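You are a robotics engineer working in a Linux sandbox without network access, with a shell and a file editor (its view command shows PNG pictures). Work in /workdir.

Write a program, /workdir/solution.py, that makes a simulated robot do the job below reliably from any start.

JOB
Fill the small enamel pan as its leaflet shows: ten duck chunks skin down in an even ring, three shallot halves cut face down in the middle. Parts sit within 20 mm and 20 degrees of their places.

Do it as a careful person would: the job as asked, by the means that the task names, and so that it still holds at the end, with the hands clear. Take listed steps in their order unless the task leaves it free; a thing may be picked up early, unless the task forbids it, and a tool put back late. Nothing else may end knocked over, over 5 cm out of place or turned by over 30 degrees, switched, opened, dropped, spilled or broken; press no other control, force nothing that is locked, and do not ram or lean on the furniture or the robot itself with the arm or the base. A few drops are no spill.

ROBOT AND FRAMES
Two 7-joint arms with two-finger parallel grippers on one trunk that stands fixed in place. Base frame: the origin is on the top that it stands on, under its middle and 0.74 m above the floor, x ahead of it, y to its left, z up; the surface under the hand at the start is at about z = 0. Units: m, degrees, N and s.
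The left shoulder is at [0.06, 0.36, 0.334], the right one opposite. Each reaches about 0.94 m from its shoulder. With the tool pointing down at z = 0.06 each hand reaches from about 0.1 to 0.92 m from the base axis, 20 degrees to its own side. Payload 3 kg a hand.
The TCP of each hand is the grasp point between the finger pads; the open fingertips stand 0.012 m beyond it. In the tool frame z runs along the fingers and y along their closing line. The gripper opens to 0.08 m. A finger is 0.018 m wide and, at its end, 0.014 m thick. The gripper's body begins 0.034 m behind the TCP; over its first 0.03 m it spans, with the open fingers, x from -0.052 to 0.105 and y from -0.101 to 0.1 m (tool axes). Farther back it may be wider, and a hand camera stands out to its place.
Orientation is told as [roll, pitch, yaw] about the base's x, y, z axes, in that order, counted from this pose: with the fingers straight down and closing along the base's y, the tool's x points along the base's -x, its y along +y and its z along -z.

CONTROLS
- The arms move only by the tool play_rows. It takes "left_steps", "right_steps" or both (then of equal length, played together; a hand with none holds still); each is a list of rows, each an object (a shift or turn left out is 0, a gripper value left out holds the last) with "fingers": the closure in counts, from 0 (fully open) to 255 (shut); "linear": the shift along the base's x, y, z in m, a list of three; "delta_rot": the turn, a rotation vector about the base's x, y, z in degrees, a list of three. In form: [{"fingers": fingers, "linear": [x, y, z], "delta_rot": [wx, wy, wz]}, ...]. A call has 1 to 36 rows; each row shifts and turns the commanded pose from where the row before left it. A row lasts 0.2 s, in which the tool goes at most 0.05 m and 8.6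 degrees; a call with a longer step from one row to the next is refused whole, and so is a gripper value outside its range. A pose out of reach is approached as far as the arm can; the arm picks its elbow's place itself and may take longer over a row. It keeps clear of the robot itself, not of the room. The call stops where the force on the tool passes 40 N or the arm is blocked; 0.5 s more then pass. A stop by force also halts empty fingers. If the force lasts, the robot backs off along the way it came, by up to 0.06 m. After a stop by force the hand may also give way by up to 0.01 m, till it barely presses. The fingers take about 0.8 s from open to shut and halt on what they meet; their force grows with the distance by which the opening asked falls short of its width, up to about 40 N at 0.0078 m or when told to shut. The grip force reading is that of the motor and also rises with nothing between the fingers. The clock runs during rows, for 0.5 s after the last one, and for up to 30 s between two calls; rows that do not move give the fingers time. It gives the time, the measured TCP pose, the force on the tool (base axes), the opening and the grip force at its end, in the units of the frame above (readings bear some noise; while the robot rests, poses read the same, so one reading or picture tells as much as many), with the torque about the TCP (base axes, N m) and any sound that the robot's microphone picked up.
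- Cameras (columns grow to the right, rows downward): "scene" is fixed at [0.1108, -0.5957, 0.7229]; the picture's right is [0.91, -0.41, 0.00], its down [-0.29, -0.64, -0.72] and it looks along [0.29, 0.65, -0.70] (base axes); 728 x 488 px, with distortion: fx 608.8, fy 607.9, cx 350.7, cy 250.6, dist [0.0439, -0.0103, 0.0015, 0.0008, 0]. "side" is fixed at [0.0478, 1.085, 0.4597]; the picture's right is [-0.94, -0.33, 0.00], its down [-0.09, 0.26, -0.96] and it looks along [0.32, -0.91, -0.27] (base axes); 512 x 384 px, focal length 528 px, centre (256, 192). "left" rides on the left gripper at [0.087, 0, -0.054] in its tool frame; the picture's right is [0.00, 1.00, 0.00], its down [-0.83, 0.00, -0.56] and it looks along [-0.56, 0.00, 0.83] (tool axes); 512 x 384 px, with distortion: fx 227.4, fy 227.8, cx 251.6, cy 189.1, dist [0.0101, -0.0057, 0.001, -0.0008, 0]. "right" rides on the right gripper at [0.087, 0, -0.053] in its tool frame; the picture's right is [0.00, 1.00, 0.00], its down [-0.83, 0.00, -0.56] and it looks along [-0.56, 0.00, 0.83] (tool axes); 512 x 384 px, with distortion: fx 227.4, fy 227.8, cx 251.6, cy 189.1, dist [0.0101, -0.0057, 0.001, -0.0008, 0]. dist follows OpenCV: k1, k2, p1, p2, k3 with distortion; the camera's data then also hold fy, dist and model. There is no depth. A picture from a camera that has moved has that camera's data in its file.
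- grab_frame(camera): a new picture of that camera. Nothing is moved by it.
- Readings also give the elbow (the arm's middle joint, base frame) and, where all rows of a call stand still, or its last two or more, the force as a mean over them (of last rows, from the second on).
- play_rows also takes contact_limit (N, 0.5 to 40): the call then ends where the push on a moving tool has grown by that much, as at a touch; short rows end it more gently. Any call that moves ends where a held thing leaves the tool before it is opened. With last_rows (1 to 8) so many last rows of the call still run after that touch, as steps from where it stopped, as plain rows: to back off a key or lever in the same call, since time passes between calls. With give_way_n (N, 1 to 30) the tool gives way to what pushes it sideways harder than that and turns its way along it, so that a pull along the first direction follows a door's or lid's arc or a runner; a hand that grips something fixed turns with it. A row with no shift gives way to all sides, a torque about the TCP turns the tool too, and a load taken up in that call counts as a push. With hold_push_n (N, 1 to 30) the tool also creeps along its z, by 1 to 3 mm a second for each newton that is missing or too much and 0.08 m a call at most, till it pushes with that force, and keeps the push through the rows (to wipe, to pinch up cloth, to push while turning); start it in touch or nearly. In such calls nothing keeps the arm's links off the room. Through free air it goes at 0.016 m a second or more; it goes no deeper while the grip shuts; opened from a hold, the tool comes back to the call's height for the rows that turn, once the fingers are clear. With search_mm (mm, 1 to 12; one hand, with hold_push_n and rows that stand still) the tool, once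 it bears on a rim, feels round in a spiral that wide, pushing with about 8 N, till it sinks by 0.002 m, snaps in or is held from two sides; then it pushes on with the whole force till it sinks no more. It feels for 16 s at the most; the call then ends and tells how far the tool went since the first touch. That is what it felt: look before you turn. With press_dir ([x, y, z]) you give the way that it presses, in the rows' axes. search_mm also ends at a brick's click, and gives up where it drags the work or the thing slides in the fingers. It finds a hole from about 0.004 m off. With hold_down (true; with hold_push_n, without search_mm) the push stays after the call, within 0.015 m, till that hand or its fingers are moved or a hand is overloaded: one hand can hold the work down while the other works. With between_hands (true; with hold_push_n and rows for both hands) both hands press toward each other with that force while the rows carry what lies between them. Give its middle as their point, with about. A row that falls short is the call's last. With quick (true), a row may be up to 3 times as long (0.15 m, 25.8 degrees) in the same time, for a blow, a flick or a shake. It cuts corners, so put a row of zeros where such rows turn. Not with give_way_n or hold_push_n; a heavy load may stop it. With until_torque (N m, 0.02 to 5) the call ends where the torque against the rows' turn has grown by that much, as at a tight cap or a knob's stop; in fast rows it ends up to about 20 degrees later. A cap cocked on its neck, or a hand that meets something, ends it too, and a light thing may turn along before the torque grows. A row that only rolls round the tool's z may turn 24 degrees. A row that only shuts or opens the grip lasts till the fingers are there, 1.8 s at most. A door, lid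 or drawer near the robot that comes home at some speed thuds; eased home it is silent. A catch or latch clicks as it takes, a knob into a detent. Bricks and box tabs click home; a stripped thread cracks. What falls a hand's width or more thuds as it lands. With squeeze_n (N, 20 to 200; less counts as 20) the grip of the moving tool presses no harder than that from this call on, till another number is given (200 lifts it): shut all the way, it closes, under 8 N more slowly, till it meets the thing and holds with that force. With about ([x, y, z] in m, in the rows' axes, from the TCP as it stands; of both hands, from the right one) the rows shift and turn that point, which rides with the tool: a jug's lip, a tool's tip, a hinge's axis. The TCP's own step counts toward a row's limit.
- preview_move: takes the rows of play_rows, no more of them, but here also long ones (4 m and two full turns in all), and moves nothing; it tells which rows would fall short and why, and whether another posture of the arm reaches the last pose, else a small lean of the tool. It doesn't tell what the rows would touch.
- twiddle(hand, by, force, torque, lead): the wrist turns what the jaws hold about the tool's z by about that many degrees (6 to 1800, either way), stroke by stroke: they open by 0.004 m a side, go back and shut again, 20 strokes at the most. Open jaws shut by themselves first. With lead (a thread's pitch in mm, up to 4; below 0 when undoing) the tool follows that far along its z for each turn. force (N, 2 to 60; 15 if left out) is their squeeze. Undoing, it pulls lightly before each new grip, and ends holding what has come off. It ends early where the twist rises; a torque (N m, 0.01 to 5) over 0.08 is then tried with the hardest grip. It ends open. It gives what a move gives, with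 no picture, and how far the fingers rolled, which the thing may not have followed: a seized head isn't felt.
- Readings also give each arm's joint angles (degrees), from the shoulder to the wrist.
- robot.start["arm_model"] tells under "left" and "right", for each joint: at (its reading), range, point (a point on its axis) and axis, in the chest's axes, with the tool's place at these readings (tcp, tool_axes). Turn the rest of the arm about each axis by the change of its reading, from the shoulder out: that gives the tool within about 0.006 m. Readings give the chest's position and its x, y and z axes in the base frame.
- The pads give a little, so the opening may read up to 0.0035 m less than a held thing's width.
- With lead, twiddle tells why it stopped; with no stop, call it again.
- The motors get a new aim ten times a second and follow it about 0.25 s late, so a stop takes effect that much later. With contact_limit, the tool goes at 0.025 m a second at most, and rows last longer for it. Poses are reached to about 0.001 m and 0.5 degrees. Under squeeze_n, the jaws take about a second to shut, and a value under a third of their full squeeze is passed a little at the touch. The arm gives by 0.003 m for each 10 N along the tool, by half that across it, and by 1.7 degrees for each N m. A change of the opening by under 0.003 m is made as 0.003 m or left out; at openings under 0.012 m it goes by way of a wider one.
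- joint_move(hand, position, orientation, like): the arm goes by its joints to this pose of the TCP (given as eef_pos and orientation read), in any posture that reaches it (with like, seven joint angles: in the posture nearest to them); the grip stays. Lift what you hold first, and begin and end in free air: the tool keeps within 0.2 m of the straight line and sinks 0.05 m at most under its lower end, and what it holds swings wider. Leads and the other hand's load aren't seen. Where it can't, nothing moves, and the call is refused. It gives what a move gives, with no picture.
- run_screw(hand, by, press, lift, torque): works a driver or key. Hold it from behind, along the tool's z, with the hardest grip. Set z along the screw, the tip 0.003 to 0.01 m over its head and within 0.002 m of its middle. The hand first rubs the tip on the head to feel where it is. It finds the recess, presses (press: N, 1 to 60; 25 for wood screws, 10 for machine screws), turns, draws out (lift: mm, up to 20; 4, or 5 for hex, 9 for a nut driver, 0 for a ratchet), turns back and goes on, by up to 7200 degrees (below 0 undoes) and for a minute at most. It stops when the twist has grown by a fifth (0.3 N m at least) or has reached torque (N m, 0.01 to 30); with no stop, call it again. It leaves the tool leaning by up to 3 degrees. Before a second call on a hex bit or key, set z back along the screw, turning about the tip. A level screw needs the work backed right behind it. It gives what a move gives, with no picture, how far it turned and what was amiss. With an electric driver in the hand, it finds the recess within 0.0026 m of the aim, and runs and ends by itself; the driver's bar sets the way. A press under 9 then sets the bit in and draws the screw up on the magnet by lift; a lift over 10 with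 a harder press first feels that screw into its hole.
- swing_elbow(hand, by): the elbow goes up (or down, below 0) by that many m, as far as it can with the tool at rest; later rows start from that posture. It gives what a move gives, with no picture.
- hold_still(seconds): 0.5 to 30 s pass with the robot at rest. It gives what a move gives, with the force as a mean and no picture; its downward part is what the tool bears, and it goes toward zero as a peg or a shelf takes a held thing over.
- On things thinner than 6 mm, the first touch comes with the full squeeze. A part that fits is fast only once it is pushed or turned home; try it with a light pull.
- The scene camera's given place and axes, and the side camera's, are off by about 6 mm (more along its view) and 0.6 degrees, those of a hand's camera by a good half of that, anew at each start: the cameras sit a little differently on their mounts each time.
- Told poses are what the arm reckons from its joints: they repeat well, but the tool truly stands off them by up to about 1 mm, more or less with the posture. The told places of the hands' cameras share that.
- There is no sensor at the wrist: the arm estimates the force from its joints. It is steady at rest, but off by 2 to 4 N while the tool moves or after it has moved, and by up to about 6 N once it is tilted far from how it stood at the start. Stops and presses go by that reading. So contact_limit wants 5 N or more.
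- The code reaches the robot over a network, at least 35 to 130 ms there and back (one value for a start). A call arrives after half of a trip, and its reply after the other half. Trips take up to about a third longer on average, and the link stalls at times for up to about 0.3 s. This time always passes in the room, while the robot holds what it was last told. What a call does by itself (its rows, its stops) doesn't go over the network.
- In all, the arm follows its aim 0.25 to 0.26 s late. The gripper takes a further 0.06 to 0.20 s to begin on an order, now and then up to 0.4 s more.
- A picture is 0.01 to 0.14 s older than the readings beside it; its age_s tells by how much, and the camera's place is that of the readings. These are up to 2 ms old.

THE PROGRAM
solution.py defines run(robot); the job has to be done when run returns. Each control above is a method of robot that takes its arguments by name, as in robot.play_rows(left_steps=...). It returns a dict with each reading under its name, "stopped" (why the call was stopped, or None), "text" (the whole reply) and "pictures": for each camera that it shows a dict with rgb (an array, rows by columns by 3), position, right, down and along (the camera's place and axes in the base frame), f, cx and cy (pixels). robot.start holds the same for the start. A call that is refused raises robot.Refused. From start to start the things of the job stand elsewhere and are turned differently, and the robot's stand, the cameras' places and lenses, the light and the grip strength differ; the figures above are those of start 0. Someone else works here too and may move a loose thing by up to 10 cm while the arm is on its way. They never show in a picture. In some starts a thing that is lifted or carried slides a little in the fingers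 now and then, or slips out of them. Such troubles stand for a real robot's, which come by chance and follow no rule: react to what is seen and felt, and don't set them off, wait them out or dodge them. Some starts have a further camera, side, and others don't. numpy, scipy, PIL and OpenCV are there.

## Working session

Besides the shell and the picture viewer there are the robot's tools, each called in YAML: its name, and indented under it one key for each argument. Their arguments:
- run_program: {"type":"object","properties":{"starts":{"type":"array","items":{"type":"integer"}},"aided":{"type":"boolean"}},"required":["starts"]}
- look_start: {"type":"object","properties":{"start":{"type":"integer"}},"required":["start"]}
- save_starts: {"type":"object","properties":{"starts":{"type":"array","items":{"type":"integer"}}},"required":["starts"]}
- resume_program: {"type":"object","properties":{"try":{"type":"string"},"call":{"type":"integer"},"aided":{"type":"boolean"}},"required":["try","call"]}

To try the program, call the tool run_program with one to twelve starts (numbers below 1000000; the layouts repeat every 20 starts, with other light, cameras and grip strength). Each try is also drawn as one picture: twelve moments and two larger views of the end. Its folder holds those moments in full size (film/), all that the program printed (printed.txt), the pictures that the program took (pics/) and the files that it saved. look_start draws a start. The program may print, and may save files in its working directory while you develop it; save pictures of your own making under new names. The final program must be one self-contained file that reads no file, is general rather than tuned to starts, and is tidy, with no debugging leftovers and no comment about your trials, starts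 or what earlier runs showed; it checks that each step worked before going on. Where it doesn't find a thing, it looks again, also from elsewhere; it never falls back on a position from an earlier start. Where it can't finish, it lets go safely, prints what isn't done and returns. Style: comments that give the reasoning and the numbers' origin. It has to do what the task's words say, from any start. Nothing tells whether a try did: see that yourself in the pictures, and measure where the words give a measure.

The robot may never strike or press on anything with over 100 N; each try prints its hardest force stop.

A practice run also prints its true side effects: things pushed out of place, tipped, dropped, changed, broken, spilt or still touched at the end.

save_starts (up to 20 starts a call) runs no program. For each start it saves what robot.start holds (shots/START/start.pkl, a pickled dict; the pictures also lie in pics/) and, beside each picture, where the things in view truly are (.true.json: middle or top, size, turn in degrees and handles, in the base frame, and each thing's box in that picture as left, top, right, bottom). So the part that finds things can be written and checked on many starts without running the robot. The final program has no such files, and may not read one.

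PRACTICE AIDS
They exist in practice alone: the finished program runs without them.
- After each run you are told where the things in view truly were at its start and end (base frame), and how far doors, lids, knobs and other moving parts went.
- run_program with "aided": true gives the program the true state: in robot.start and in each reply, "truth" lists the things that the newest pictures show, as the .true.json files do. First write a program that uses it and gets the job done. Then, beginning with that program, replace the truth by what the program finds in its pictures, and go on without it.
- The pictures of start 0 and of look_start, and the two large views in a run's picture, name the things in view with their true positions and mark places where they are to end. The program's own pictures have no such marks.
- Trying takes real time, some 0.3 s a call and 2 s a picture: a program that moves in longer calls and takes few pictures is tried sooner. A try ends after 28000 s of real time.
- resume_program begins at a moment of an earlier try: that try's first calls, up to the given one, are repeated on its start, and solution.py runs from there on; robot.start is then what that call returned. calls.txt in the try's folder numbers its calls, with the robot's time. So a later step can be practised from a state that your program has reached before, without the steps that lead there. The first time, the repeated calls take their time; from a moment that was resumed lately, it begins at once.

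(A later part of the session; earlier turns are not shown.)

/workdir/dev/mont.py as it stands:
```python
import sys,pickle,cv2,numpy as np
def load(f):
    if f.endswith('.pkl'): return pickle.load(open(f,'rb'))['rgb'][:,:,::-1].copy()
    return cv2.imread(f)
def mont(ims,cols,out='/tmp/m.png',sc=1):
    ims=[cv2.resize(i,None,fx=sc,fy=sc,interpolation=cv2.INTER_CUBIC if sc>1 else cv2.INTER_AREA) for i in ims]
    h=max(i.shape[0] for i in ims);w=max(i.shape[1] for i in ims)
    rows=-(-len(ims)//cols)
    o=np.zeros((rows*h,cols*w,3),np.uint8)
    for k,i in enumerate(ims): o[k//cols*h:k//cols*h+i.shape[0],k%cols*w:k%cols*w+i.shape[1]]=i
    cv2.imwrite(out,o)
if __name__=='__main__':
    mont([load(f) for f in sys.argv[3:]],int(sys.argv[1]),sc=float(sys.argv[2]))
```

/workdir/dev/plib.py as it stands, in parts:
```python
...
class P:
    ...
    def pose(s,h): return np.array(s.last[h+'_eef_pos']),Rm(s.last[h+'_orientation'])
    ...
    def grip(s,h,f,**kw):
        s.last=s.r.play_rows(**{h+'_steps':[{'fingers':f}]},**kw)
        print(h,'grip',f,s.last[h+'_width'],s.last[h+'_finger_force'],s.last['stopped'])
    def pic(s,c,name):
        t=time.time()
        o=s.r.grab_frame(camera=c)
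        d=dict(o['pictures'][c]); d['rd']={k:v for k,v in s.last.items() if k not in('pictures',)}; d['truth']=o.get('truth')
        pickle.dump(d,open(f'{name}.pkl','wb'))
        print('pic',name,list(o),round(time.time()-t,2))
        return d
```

View /tmp/m.png

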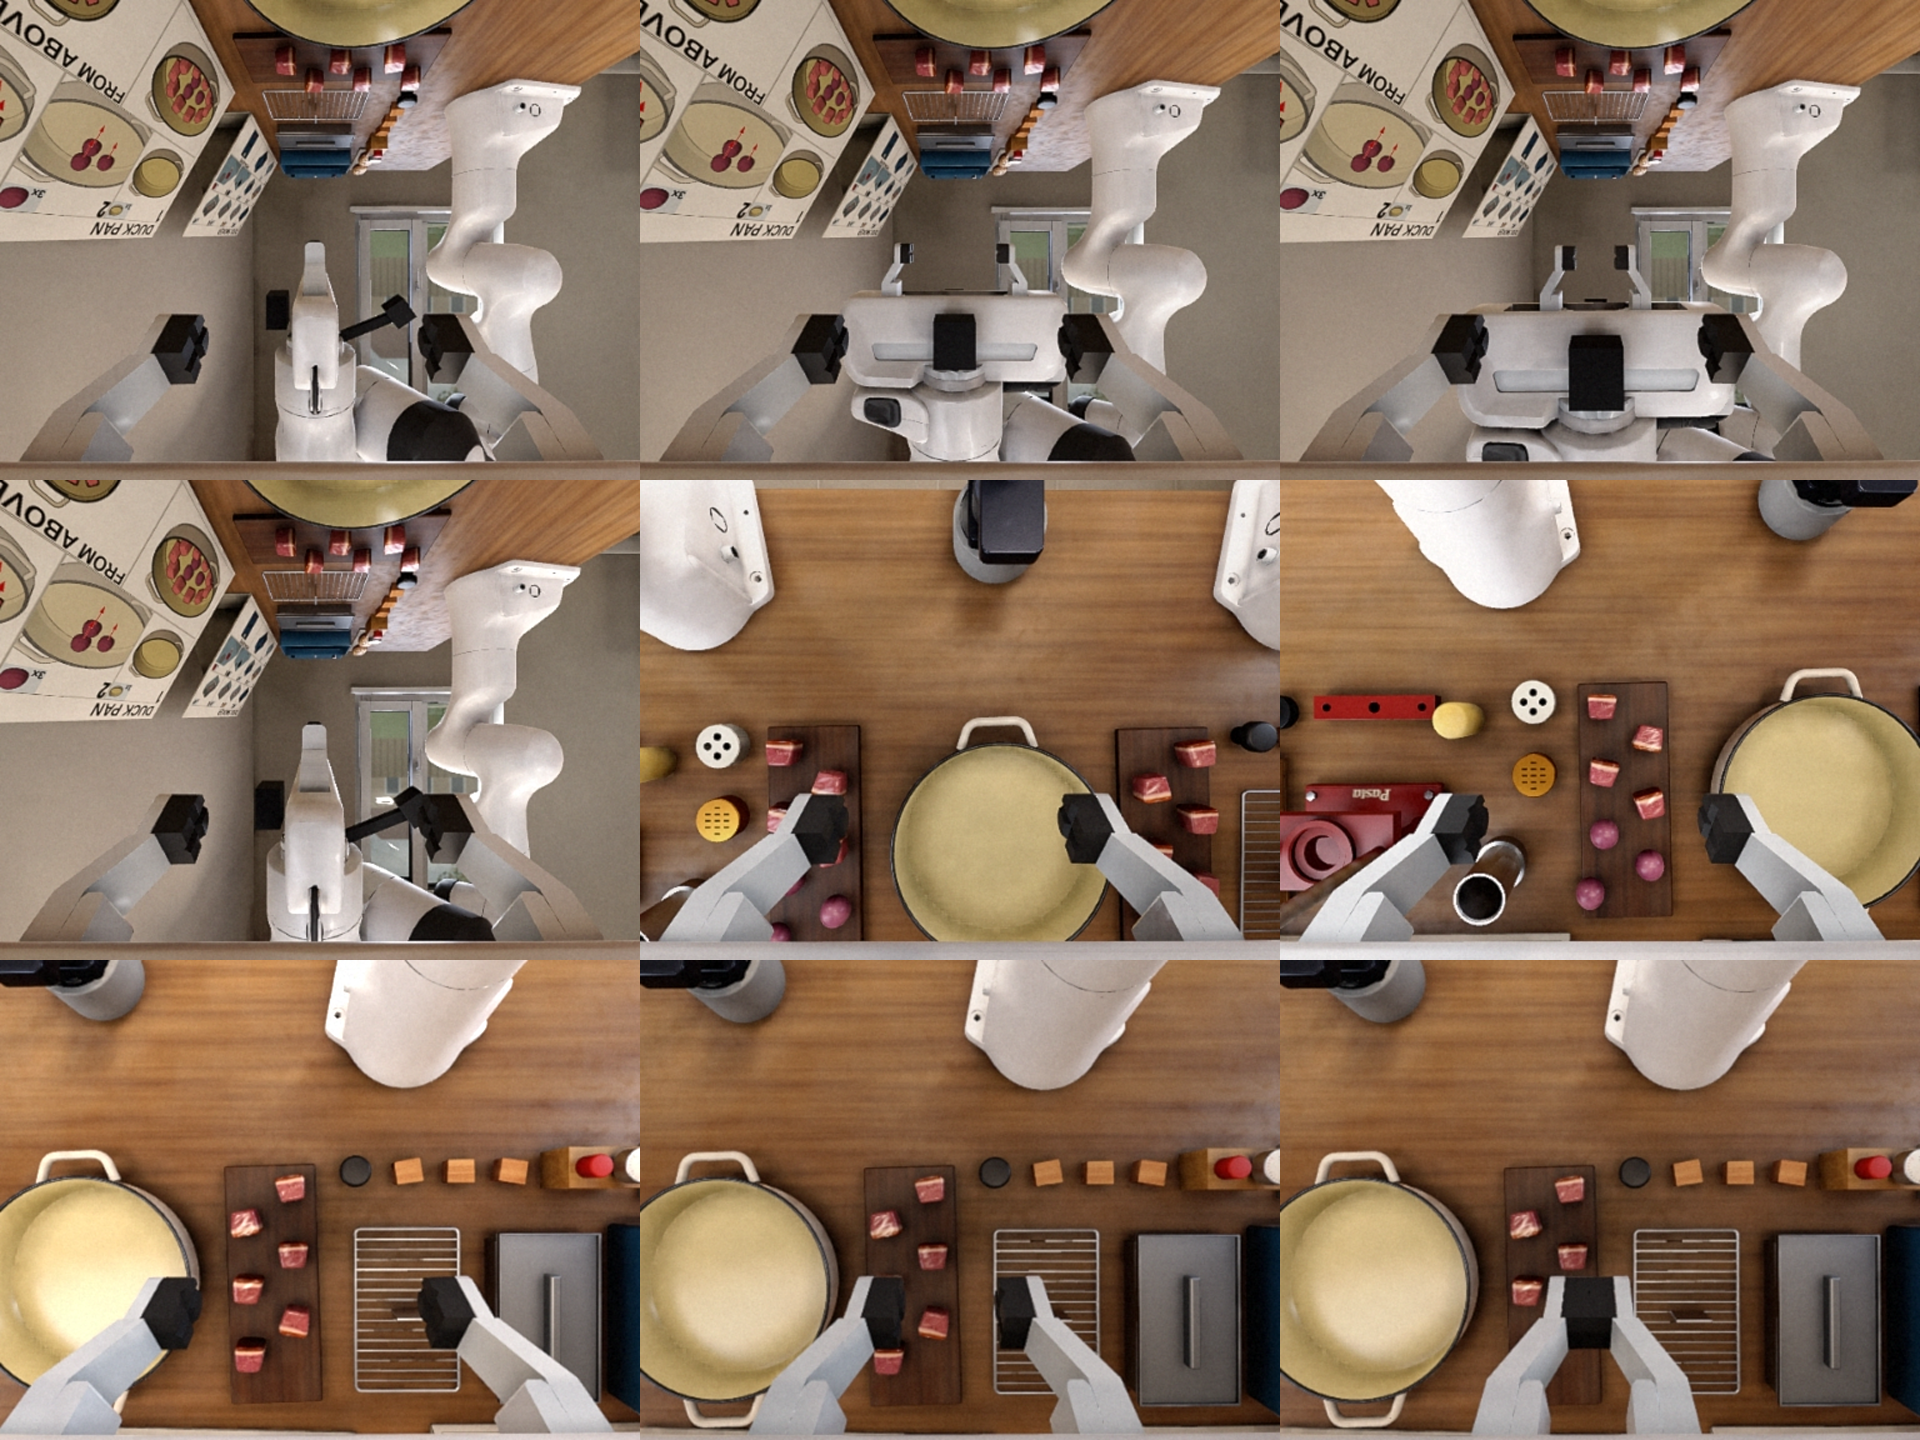

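```bash
cd /workdir; cat > dev/cam.py <<'E'
import pickle,cv2,numpy as np
from scipy.spatial.transform import Rotation as Rot
R0=np.diag([-1.,1,-1])
def Rm(rpy): return Rot.from_euler('xyz',rpy,degrees=True).as_matrix()@R0
def proj(c,X):
    d=X-c['position']; z=d@c['along']; x=d@c['right']/z; y=d@c['down']/z
    k1,k2,p1,p2,_=c.get('dist',[0]*5); r=x*x+y*y; g=1+k1*r+k2*r*r
    return np.stack([c['f']*(x*g+2*p1*x*y+p2*(r+2*x*x))+c['cx'],c.get('fy',c['f'])*(y*g+p1*(r+2*y*y)+2*p2*x*y)+c['cy']],-1)
def L(f): return pickle.load(open(f,'rb'))
E
cat > /tmp/a.py <<'E'
import sys; sys.path.insert(0,'dev')
from cam import *; from mont import *
ims=[]
for f,ax in (('a3',0),('a1',1),('a2',1)):
    c=L(f'runs/004_start0/{f}.pkl'); p=np.array(c['rd']['left_eef_pos']); R=Rm(c['rd']['left_orientation'])
    res=0.0004
    u=np.arange(-0.12,0.12,res); z=np.arange(-0.2,0.02,res)
    X=p+u[None,:,None]*R[:,ax]+z[:,None,None]*R[:,2]
    m=proj(c,X).astype(np.float32); im=cv2.remap(c['rgb'][...,::-1].copy(),m[...,0],m[...,1],cv2.INTER_CUBIC)
    for k in range(-12,13,2):
        x=int((k/100+0.12)/res); cv2.line(im,(x,0),(x,549),(0,255,0),1); cv2.putText(im,str(k*10),(x+2,12),0,0.4,(0,255,255))
    for k in range(-20,3,2):
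        y=int((k/100+0.2)/res); cv2.line(im,(0,y),(599,y),(0,255,0),1); cv2.putText(im,str(k*10),(2,y-2),0,0.4,(0,255,255))
    ims.append(im)
mont(ims,3)
E
python3 /tmp/a.py
```

```text
(no output)
```

View /tmp/m.png

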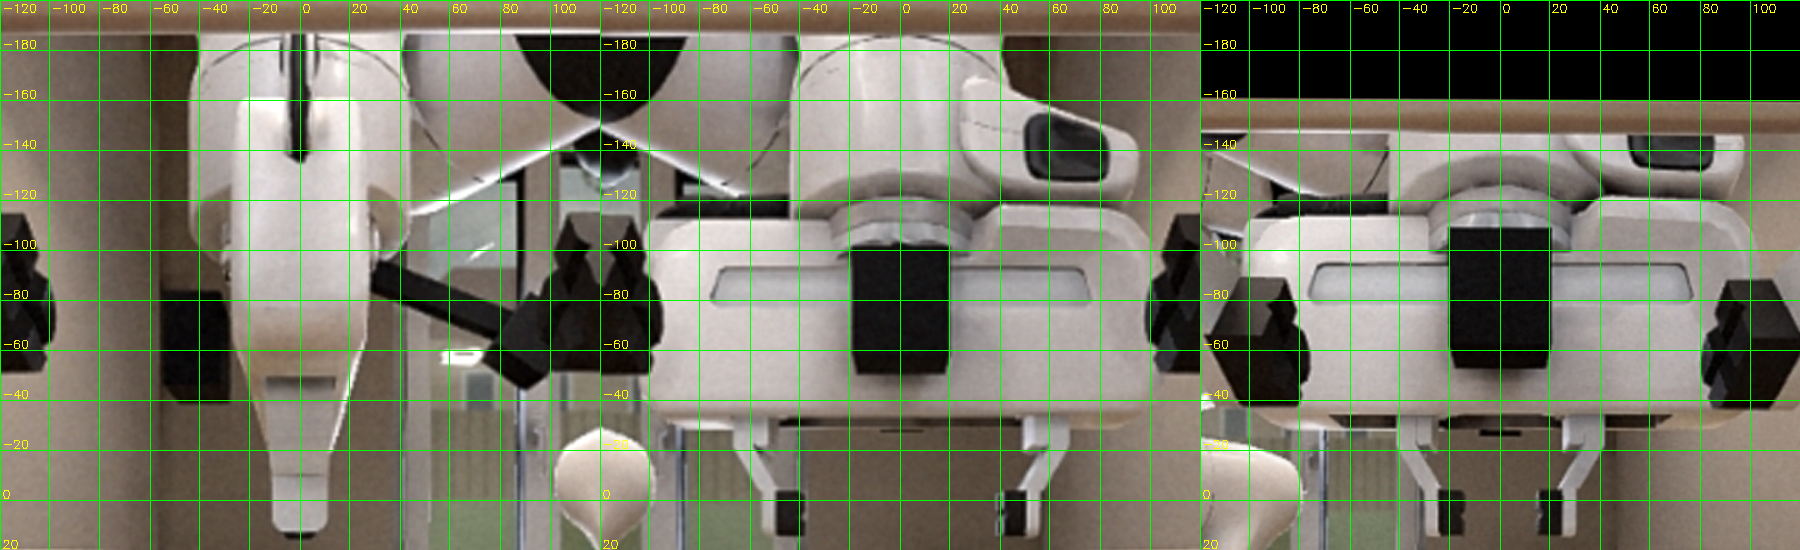

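```bash
cd /workdir; cat >> dev/plib.py <<'E'
def Ryp(yaw,pitch): return Rm([0,pitch,yaw])
class Q(P):
    def __init__(s,robot):
        P.__init__(s,robot); s.yp={'left':(0,0),'right':(0,0)}
    def mv(s,h,p,yaw=None,pitch=None,fingers=None,step=0.03,quiet=False,**kw):
        p0,Ra=s.pose(h); y0,t0=s.yp[h]
        yaw=y0 if yaw is None else yaw; pitch=t0 if pitch is None else pitch
        d=np.array(p)-p0
        n=int(max(1,np.ceil(np.linalg.norm(d)/step),np.ceil(np.hypot(yaw-y0,pitch-t0)/7.5)))
        rows=[]
        for i in range(1,n+1):
            Rb=Ryp(y0+(yaw-y0)*i/n,t0+(pitch-t0)*i/n)
            rows.append({'linear':list(d/n),'delta_rot':list(np.degrees(Rot.from_matrix(Rb@Ra.T).as_rotvec()))}); Ra=Rb
            if fingers is not None: rows[-1]['fingers']=fingers
        for k in range(0,n,36): s.last=s.r.play_rows(**{h+'_steps':rows[k:k+36]},**kw)
        s.yp[h]=(yaw,pitch)
        L=s.last
        if not quiet or L['stopped']: print(h,'->',np.round(p,4),round(yaw),round(pitch),'|',L[h+'_eef_pos'],L[h+'_orientation'],L[h+'_ft_force'],L[h+'_width'],L[h+'_joint angles'],L['stopped'])
        return L
def cnt(w): return int(round(255*(1-w/0.08)))
def near(tr,xy,name='chunk'):
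    t=min([t for t in tr if name in t['name']],key=lambda t:np.hypot(t['centre'][0]-xy[0],t['centre'][1]-xy[1]))
    return {k:t[k] for k in('centre','yaw','tilt','foot_top_z')}
E
cat dev/plib.py > solution.py; cat >> solution.py <<'E'
def run(robot):
    p=Q(robot); h='left'
    tr=robot.start['truth']
    p.mv(h,[0.35,0.2,0.25])
    k=0
    for xy,al,be,spot in (((0.29,0.175),0,50,(0.13,0.05)),((0.40,0.23),15,45,(0.13,0.10)),((0.252,0.226),20,50,(0.13,0.15)),((0.326,0.228),10,45,(0.13,0.2)),((0.364,0.177),20,45,(0.25,0.2))):
        t=near(tr,xy); c=np.array(t['centre']); yaw=(t['yaw']+90+180)%360-180
        if yaw>90: yaw-=360
        print('----',t,al,be)
        p.mv(h,[c[0],c[1],0.14],yaw,-al,fingers=cnt(0.046))
        p.mv(h,[c[0],c[1],0.06],quiet=True); p.pic(h,f'h{k}')
        p.mv(h,[c[0],c[1],0.028],contact_limit=6)
        p.grip(h,255,squeeze_n=20); print(p.last['text'])if k==0 else 0
        p.pic(h,f'g{k}')
        p.mv(h,[c[0],c[1],0.09]); d=p.pic(h,f'l{k}'); print('held',near(d['truth'],c))
        p.mv(h,[spot[0],spot[1],0.12],0,be)
        zs=0.01 if spot[0]>0.2 else 0
        p.mv(h,[spot[0],spot[1],zs+0.035],quiet=True); d=p.pic(h,f'm{k}'); print('held',near(d['truth'],spot))
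        p.mv(h,[spot[0],spot[1],zs+0.019],contact_limit=6); d=p.pic(h,f'n{k}'); print('down',near(d['truth'],spot))
        p.grip(h,cnt(0.046)); d=p.pic(h,f'o{k}'); print('free',near(d['truth'],spot))
        p.mv(h,[spot[0]+0.02,spot[1],0.08],quiet=True); 
        p.mv(h,[spot[0]+0.04,spot[1],0.10],0,15,quiet=True); d=p.pic(h,f'p{k}'); print('after',near(d['truth'],spot))
        p.mv(h,[spot[0]+0.1,spot[1],0.15],0,0,quiet=True)
        k+=1
E
```

```text
(no output)
```

run_program:
  starts: [0]
  aided: true

```text
start 0: the program crashed; ended at 42 s after 41 calls; force stops 0; side effects: none; picture: runs/005_start0/film.png
truly, at the start (base frame, m): small enamel pan middle [0.357, 0.002, 0.022], turned -88.0 degrees; smoked duck chunk middle [0.252, 0.226, 0.022], turned 100.0 degrees; smoked duck chunk middle [0.29, 0.175, 0.022], turned -80.0 degrees; smoked duck chunk middle [0.326, 0.228, 0.022], turned 92.0 degrees; smoked duck chunk middle [0.364, 0.177, 0.022], turned 86.0 degrees; smoked duck chunk middle [0.4, 0.23, 0.022], turned -101.0 degrees; smoked duck chunk middle [0.438, 0.179, 0.022], turned 88.0 degrees; smoked duck chunk middle [0.251, -0.241, 0.022], turned 89.0 degrees; smoked duck chunk middle [0.287, -0.188, 0.022], turned -102.0 degrees; smoked duck chunk middle [0.325, -0.24, 0.022], turned 78.0 degrees; smoked duck chunk middle [0.361, -0.187, 0.022], turned 105.0 degrees; halved shallot middle [0.399, -0.238, 0.02], turned 91.0 degrees; halved shallot middle [0.435, -0.185, 0.02], turned 141.0 degrees; halved shallot middle [0.467, -0.255, 0.02], turned 128.0 degrees; duck pan leaflet middle [0.633, 0.087, 0.133], turned -91.0 degrees; narrow walnut board middle [0.363, 0.203, 0.005], turned -88.0 degrees
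truly, at the end (base frame, m): small enamel pan middle [0.357, 0.002, 0.022], turned -88.0 degrees; smoked duck chunk middle [0.252, 0.226, 0.022], turned 100.0 degrees; smoked duck chunk middle [0.138, 0.043, 0.013], turned -96.0 degrees; smoked duck chunk middle [0.326, 0.228, 0.022], turned 92.0 degrees; smoked duck chunk middle [0.364, 0.177, 0.022], turned 86.0 degrees; smoked duck chunk middle [0.135, 0.1, 0.013], turned -90.0 degrees; smoked duck chunk middle [0.438, 0.179, 0.022], turned 88.0 degrees; smoked duck chunk middle [0.251, -0.241, 0.022], turned 89.0 degrees; smoked duck chunk middle [0.287, -0.188, 0.022], turned -102.0 degrees; smoked duck chunk middle [0.325, -0.24, 0.022], turned 78.0 degrees; smoked duck chunk middle [0.361, -0.187, 0.022], turned 105.0 degrees; halved shallot middle [0.399, -0.238, 0.02], turned 91.0 degrees; halved shallot middle [0.435, -0.185, 0.02], turned 141.0 degrees; halved shallot middle [0.467, -0.255, 0.02], turned 128.0 degrees; narrow walnut board middle [0.363, 0.203, 0.005], turned -88.0 degrees; lid knob middle [0.233, 0.298, 0.014], turned 90.0 degrees
 0.09] -11 -15 | [0.4002, 0.2299, 0.0905] [-0.2, -15.1, -10.9] [1.2, 0.5, 2.5] 0.0294 [-69.2, -25.1, 110.7, 158.7, 94.9, 15.0, -58.2] None
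pic l1 ['stopped', 'text', 'taken', 'truth', 'pictures'] 0.36
held {'centre': [0.4, 0.23, 0.085], 'yaw': -101.0, 'tilt': 90, 'foot_top_z': [0.073, 0.097]}
left -> [0.13 0.1  0.12] 0 45 | [0.1298, 0.1003, 0.1208] [-0.1, 44.9, -0.2] [-0.7, -0.5, -0.5] 0.0294 [-25.2, -20.7, 84.0, 160.2, 57.6, 73.9, 8.8] None
pic m1 ['stopped', 'text', 'taken', 'truth', 'pictures'] 0.55
held {'centre': [0.125, 0.1, 0.032], 'yaw': -89.0, 'tilt': 30, 'foot_top_z': [0.014, 0.049]}
left -> [0.13  0.1   0.019] 0 45 | [0.1305, 0.1005, 0.0203] [-0.1, 45.3, 0.2] [-0.4, -2.3, 0.8] 0.0294 [-60.0, -37.4, 124.8, 153.4, 75.6, 74.8, -6.4] stopped in row 1 (left hand): the force on the tool changed by as much as was asked; the commanded pose now lies on the row's line, as far along as the tool got
pic n1 ['stopped', 'text', 'taken', 'truth', 'pictures'] 0.34
down {'centre': [0.126, 0.1, 0.017], 'yaw': -90.0, 'tilt': 30, 'foot_top_z': [0.0, 0.035]}
left grip 108 0.0463 0.2 None
pic o1 ['stopped', 'text', 'taken', 'truth', 'pictures'] 0.32
free {'centre': [0.135, 0.1, 0.013], 'yaw': -90.0, 'tilt': 0, 'foot_top_z': [0.0, 0.026]}
pic p1 ['stopped', 'text', 'taken', 'truth', 'pictures'] 0.49
after {'centre': [0.135, 0.1, 0.013], 'yaw': -90.0, 'tilt': 0, 'foot_top_z': [0.0, 0.026]}
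---- {'centre': [0.252, 0.226, 0.022], 'yaw': 100.0, 'tilt': 90, 'foot_top_z': [0.01, 0.034]} 20 50
left -> [0.252 0.226 0.14 ] -170 -20 | [0.2381, 0.1406, 0.1462] [0.2, -6.5, -55.6] [0.1, 0.2, 0.5] 0.0463 [-5.1, -84.7, 85.2, 173.8, 89.9, 81.4, -55.1] None
Traceback (most recent call last):
  File "solution.py", line 63, in run
    p.mv(h,[c[0],c[1],0.06],quiet=True); p.pic(h,f'h{k}')
    ~~~~^^^^^^^^^^^^^^^^^^^^^^^^^^^^^^^
  File "solution.py", line 44, in mv
    for k in range(0,n,36): s.last=s.r.play_rows(**{h+'_steps':rows[k:k+36]},**kw)
                                   ~~~~~~~~~~~~~^^^^^^^^^^^^^^^^^^^^^^^^^^^^^^^^^^
Refused: row 1 steps farther than a row can; nothing moved
```

```bash
cd /workdir/runs/005_start0; grep -v '^pic' printed.txt | cut -c1-330 | head -60; python3 ../../dev/mont.py 4 0.9 h0.pkl g0.pkl l0.pkl m0.pkl n0.pkl o0.pkl p0.pkl h1.pkl g1.pkl l1.pkl n1.pkl p1.pkl
```

```text
left -> [0.35 0.2  0.25] 0 0 | [0.3495, 0.1998, 0.2499] [0.0, -0.2, 0.1] [1.8, 3.7, 1.5] 0.0801 [19.0, -33.5, 10.9, 163.5, 7.7, 49.6, 23.2] None
---- {'centre': [0.29, 0.175, 0.022], 'yaw': -80.0, 'tilt': 90, 'foot_top_z': [0.01, 0.034]} 0 50
left -> [0.29  0.175 0.14 ] 10 0 | [0.2902, 0.175, 0.1396] [-0.2, 0.2, 10.0] [1.5, 1.0, 0.6] 0.046 [14.3, -22.2, 32.7, 173.8, 26.7, 27.7, 31.1] None
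left -> [0.29  0.175 0.028] 10 0 | [0.2901, 0.1759, 0.0274] [-0.2, 0.1, 10.0] [1.1, 0.6, 1.7] 0.046 [23.6, 14.8, -0.2, 165.4, -61.2, -0.3, 94.6] None
left grip 255 0.0296 18.8 None
t: 8.7
left_eef_pos: [0.2905, 0.1755, 0.027]
left_orientation: [-0.1, 0.1, 10.0]
left_ft_force: [1.9, 0.9, 0.9]
left_mean force: [1.73, 0.59, 0.83]
left_ft_torque: [-0.32, 0.3, 0.12]
left_width: 0.0296
left_finger_force: 18.8
left_joint angles: [23.5, 14.9, -0.1, 165.3, -61.0, -0.2, 94.4]
left_elbow: [0.2081, 0.2961, 0.618]
right_eef_pos: [0.5266, -0.2181, 0.3201]
right_orientation: [0.1, 0.1, 0.0]
right_ft_force: [0.1, 0.3, 0.8]
right_mean force: [0.08, 0.29, 0.91]
right_ft_torque: [0.07, 0.05, 0.14]
right_width: 0.0801
right_finger_force: 0.0
right_joint angles: [11.5, -9.4, 5.2, 131.2, 1.1, 58.3, 16.1]
right_elbow: [0.087, -0.3471, 0.6591]
left joints allow a turn about the tool's z of: [320.0, -120.0]
chest position: [-0.0, 0.0, 0.3339]
chest axes: [[1.0, 0.0, 0.0], [0.0, 1.0, 0.0], [0.0, 0.0, 1.0]]
left -> [0.29  0.175 0.09 ] 10 0 | [0.2893, 0.1753, 0.09] [-0.1, 0.1, 10.0] [1.9, 1.4, 0.3] 0.0294 [-8.1, -8.8, 57.3, 172.9, 32.8, 14.0, 26.8] None
held {'centre': [0.289, 0.175, 0.085], 'yaw': -80.0, 'tilt': 90, 'foot_top_z': [0.073, 0.097]}
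left -> [0.13 0.05 0.12] 0 50 | [0.1298, 0.05, 0.121] [-0.2, 50.0, -0.2] [1.0, -1.5, 0.0] 0.0294 [4.5, 7.6, 52.5, 153.8, 41.2, 59.8, 24.5] None
held {'centre': [0.126, 0.05, 0.03], 'yaw': -90.0, 'tilt': 43, 'foot_top_z': [0.013, 0.048]}
left -> [0.13  0.05  0.019] 0 50 | [0.1298, 0.0497, 0.0272] [0.3, 49.6, 0.5] [0.0, -0.1, -0.6] 0.0294 [12.6, 30.7, 41.5, 150.8, 30.4, 40.7, 26.4] stopped in row 1 (left hand): the force on the tool changed by as much as was asked; the commanded pose now lies on the row's line, as far along as the tool got
down {'centre': [0.126, 0.05, 0.024], 'yaw': -90.0, 'tilt': 43, 'foot_top_z': [0.006, 0.041]}
left grip 108 0.0463 0.2 None
free {'centre': [0.14, 0.051, 0.013], 'yaw': -90.0, 'tilt': 0, 'foot_top_z': [0.0, 0.026]}
after {'centre': [0.14, 0.051, 0.013], 'yaw': -90.0, 'tilt': 0, 'foot_top_z': [0.0, 0.026]}
---- {'centre': [0.4, 0.23, 0.022], 'yaw': -101.0, 'tilt': 90, 'foot_top_z': [0.01, 0.034]} 15 45
left -> [0.4  0.23 0.14] -11 -15 | [0.3996, 0.2302, 0.1386] [-0.1, -14.9, -11.0] [-0.1, 1.6, 0.5] 0.0463 [-3.9, -9.6, 31.3, 171.1, 16.3, 2.8, 0.4] None
left -> [0.4   0.23  0.028] -11 -15 | [0.3992, 0.2302, 0.0277] [0.1, -14.8, -11.0] [1.7, 0.3, 1.2] 0.0463 [-79.2, -41.7, 124.0, 152.9, 114.5, 25.4, -69.2] None
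left grip 255 0.0294 18.0 None
left -> [0.4  0.23 0.09] -11 -15 | [0.4002, 0.2299, 0.0905] [-0.2, -15.1, -10.9] [1.2, 0.5, 2.5] 0.0294 [-69.2, -25.1, 110.7, 158.7, 94.9, 15.0, -58.2] None
held {'centre': [0.4, 0.23, 0.085], 'yaw': -101.0, 'tilt': 90, 'foot_top_z': [0.073, 0.097]}
left -> [0.13 0.1  0.12] 0 45 | [0.1298, 0.1003, 0.1208] [-0.1, 44.9, -0.2] [-0.7, -0.5, -0.5] 0.0294 [-25.2, -20.7, 84.0, 160.2, 57.6, 73.9, 8.8] None
held {'centre': [0.125, 0.1, 0.032], 'yaw': -89.0, 'tilt': 30, 'foot_top_z': [0.014, 0.049]}
left -> [0.13  0.1   0.019] 0 45 | [0.1305, 0.1005, 0.0203] [-0.1, 45.3, 0.2] [-0.4, -2.3, 0.8] 0.0294 [-60.0, -37.4, 124.8, 153.4, 75.6, 74.8, -6.4] stopped in row 1 (left hand): the force on the tool changed by as much as was asked; the commanded pose now lies on the row's line, as far along as the tool got
down {'centre': [0.126, 0.1, 0.017], 'yaw': -90.0, 'tilt': 30, 'foot_top_z': [0.0, 0.035]}
left grip 108 0.0463 0.2 None
free {'centre': [0.135, 0.1, 0.013], 'yaw': -90.0, 'tilt': 0, 'foot_top_z': [0.0, 0.026]}
after {'centre': [0.135, 0.1, 0.013], 'yaw': -90.0, 'tilt': 0, 'foot_top_z': [0.0, 0.026]}
---- {'centre': [0.252, 0.226, 0.022], 'yaw': 100.0, 'tilt': 90, 'foot_top_z': [0.01, 0.034]} 20 50
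left -> [0.252 0.226 0.14 ] -170 -20 | [0.2381, 0.1406, 0.1462] [0.2, -6.5, -55.6] [0.1, 0.2, 0.5] 0.0463 [-5.1, -84.7, 85.2, 173.8, 89.9, 81.4, -55.1] None
Traceback (most recent call last):
  File "solution.py", line 63, in run
    p.mv(h,[c[0],c[1],0.06],quiet=True); p.pic(h,f'h{k}')
    ~~~~^^^^^^^^^^^^^^^^^^^^^^^^^^^^^^^
  File "solution.py", line 44, in mv
```

View /tmp/m.png

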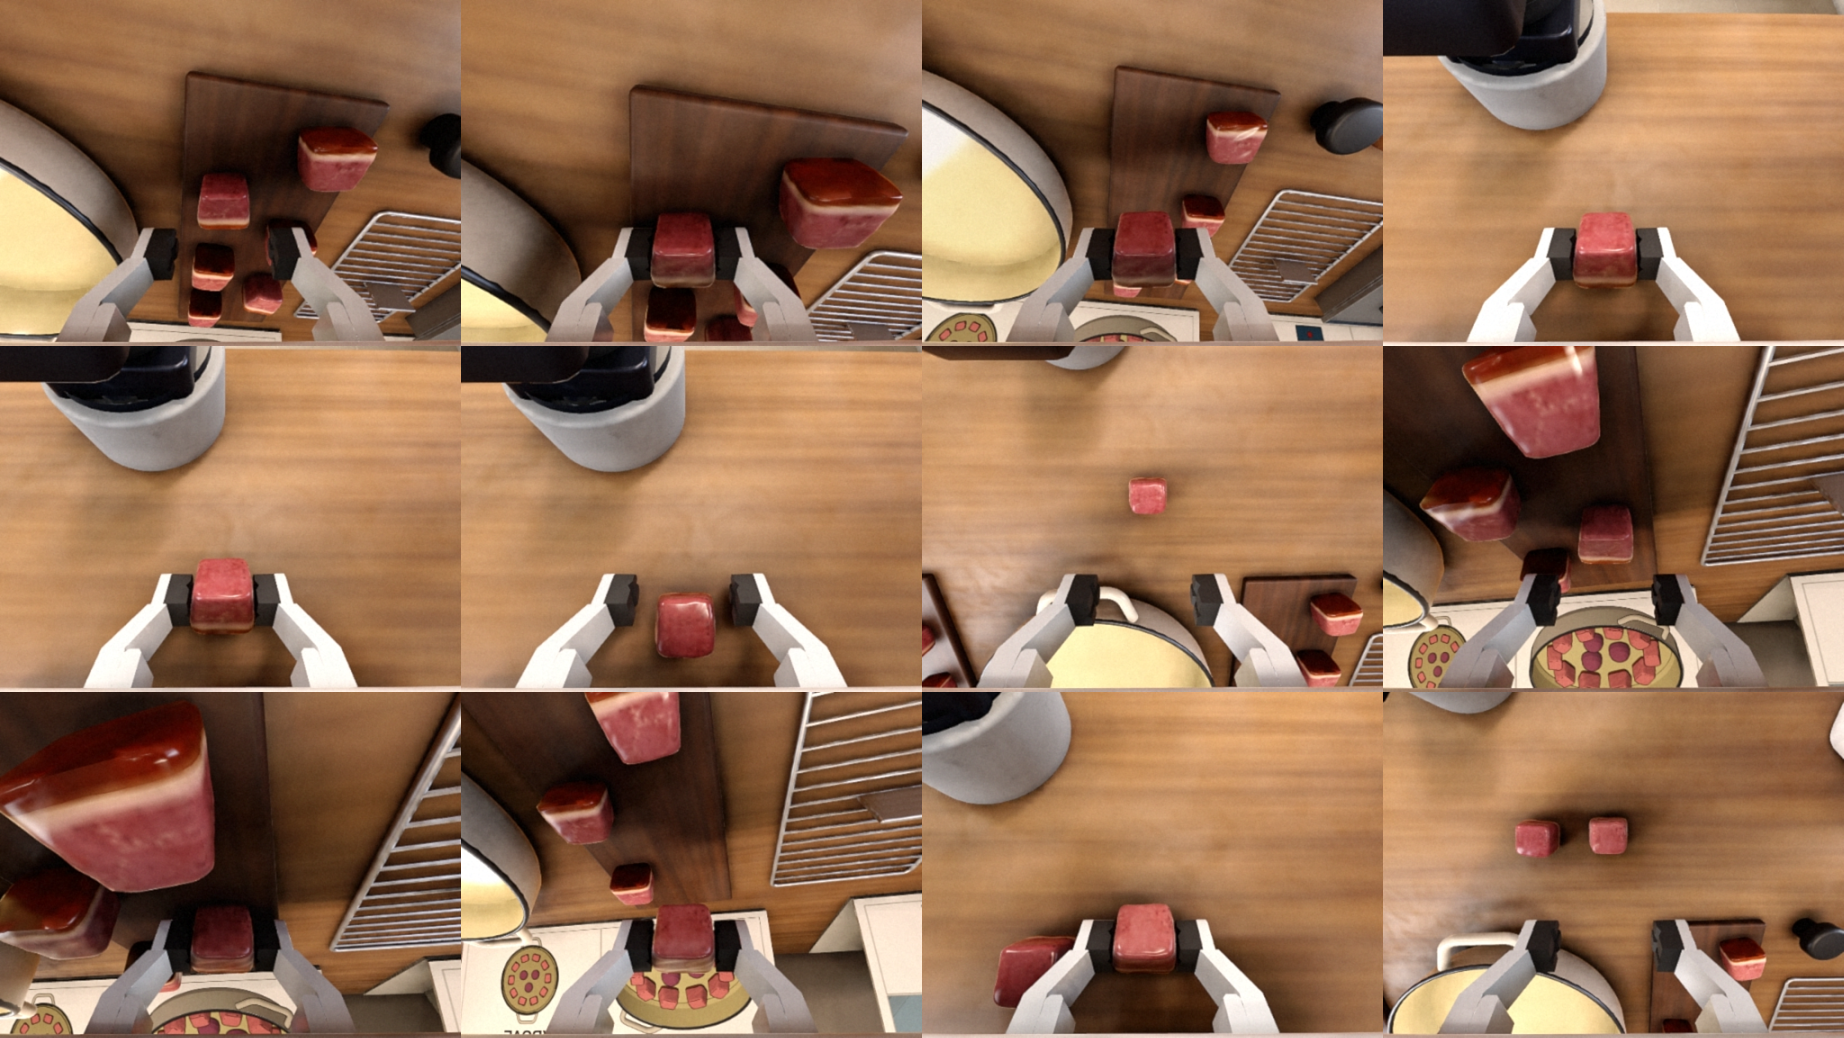

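```bash
cd /workdir; cat dev/plib.py > solution.py; cat >> solution.py <<'E'
def run(robot):
    p=Q(robot)
    p.pic=lambda c,name:pickle.dump(dict((lambda o:dict(o['pictures'][c],truth=o.get('truth')))(robot.grab_frame(camera=c)),rd={k:v for k,v in p.last.items() if k not in('pictures','truth','text')}),open(name+'.pkl','wb'))
    pickle.dump(robot.start,open('start.pkl','wb'))
    tr=robot.start['truth']
    for h,s in (('left',1),('right',-1)):
        q=p.pose(h)[0]; p.mv(h,[q[0],q[1],0.40],quiet=True)
    p.mv('right',[0.36,-0.58,0.42],-30,0)
    for h,s in (('left',1),('right',-1)):
        for i,(x,y,z,yaw,pit) in enumerate(((0.42,0.15,0.25,0,34),(0.30,0.0,0.24,0,34),(0.44,-0.05,0.22,0,20),(0.33,-0.2,0.22,0,34),(0.45,-0.22,0.22,-20,15),(0.36,-0.22,0.2,-90,30),(0.27,-0.15,0.24,-150,25))):
            p.mv(h,[x,y*s,z],yaw*s,pit); p.pic(h,f'{h[0]}{i}')
        parts=[t for t in tr if ('chunk' in t['name'] or 'shallot' in t['name']) and (t['centre'][1]-[u for u in tr if 'enamel' in u['name']][0]['centre'][1])*s<0]
        parts.sort(key=lambda t:t['centre'][0])
        for i,t in enumerate(parts[1::2]):
            c=t['centre']; yaw=(-150,-70,0,-30)[i]*s
            p.mv(h,[min(c[0],0.45),max(min(c[1],0.3),-0.25),0.12],yaw,(10,20,0,10)[i]); p.pic(h,f'{h[0]}c{i}')
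        p.mv(h,[0.40,0.0,0.25],0,0,quiet=True)
        p.mv(h,[0.45,0.3*s,0.42],0,0,quiet=True)
        p.mv(h,[0.36,0.58*s,0.42],30*s,0)
E
```

```text
(no output)
```

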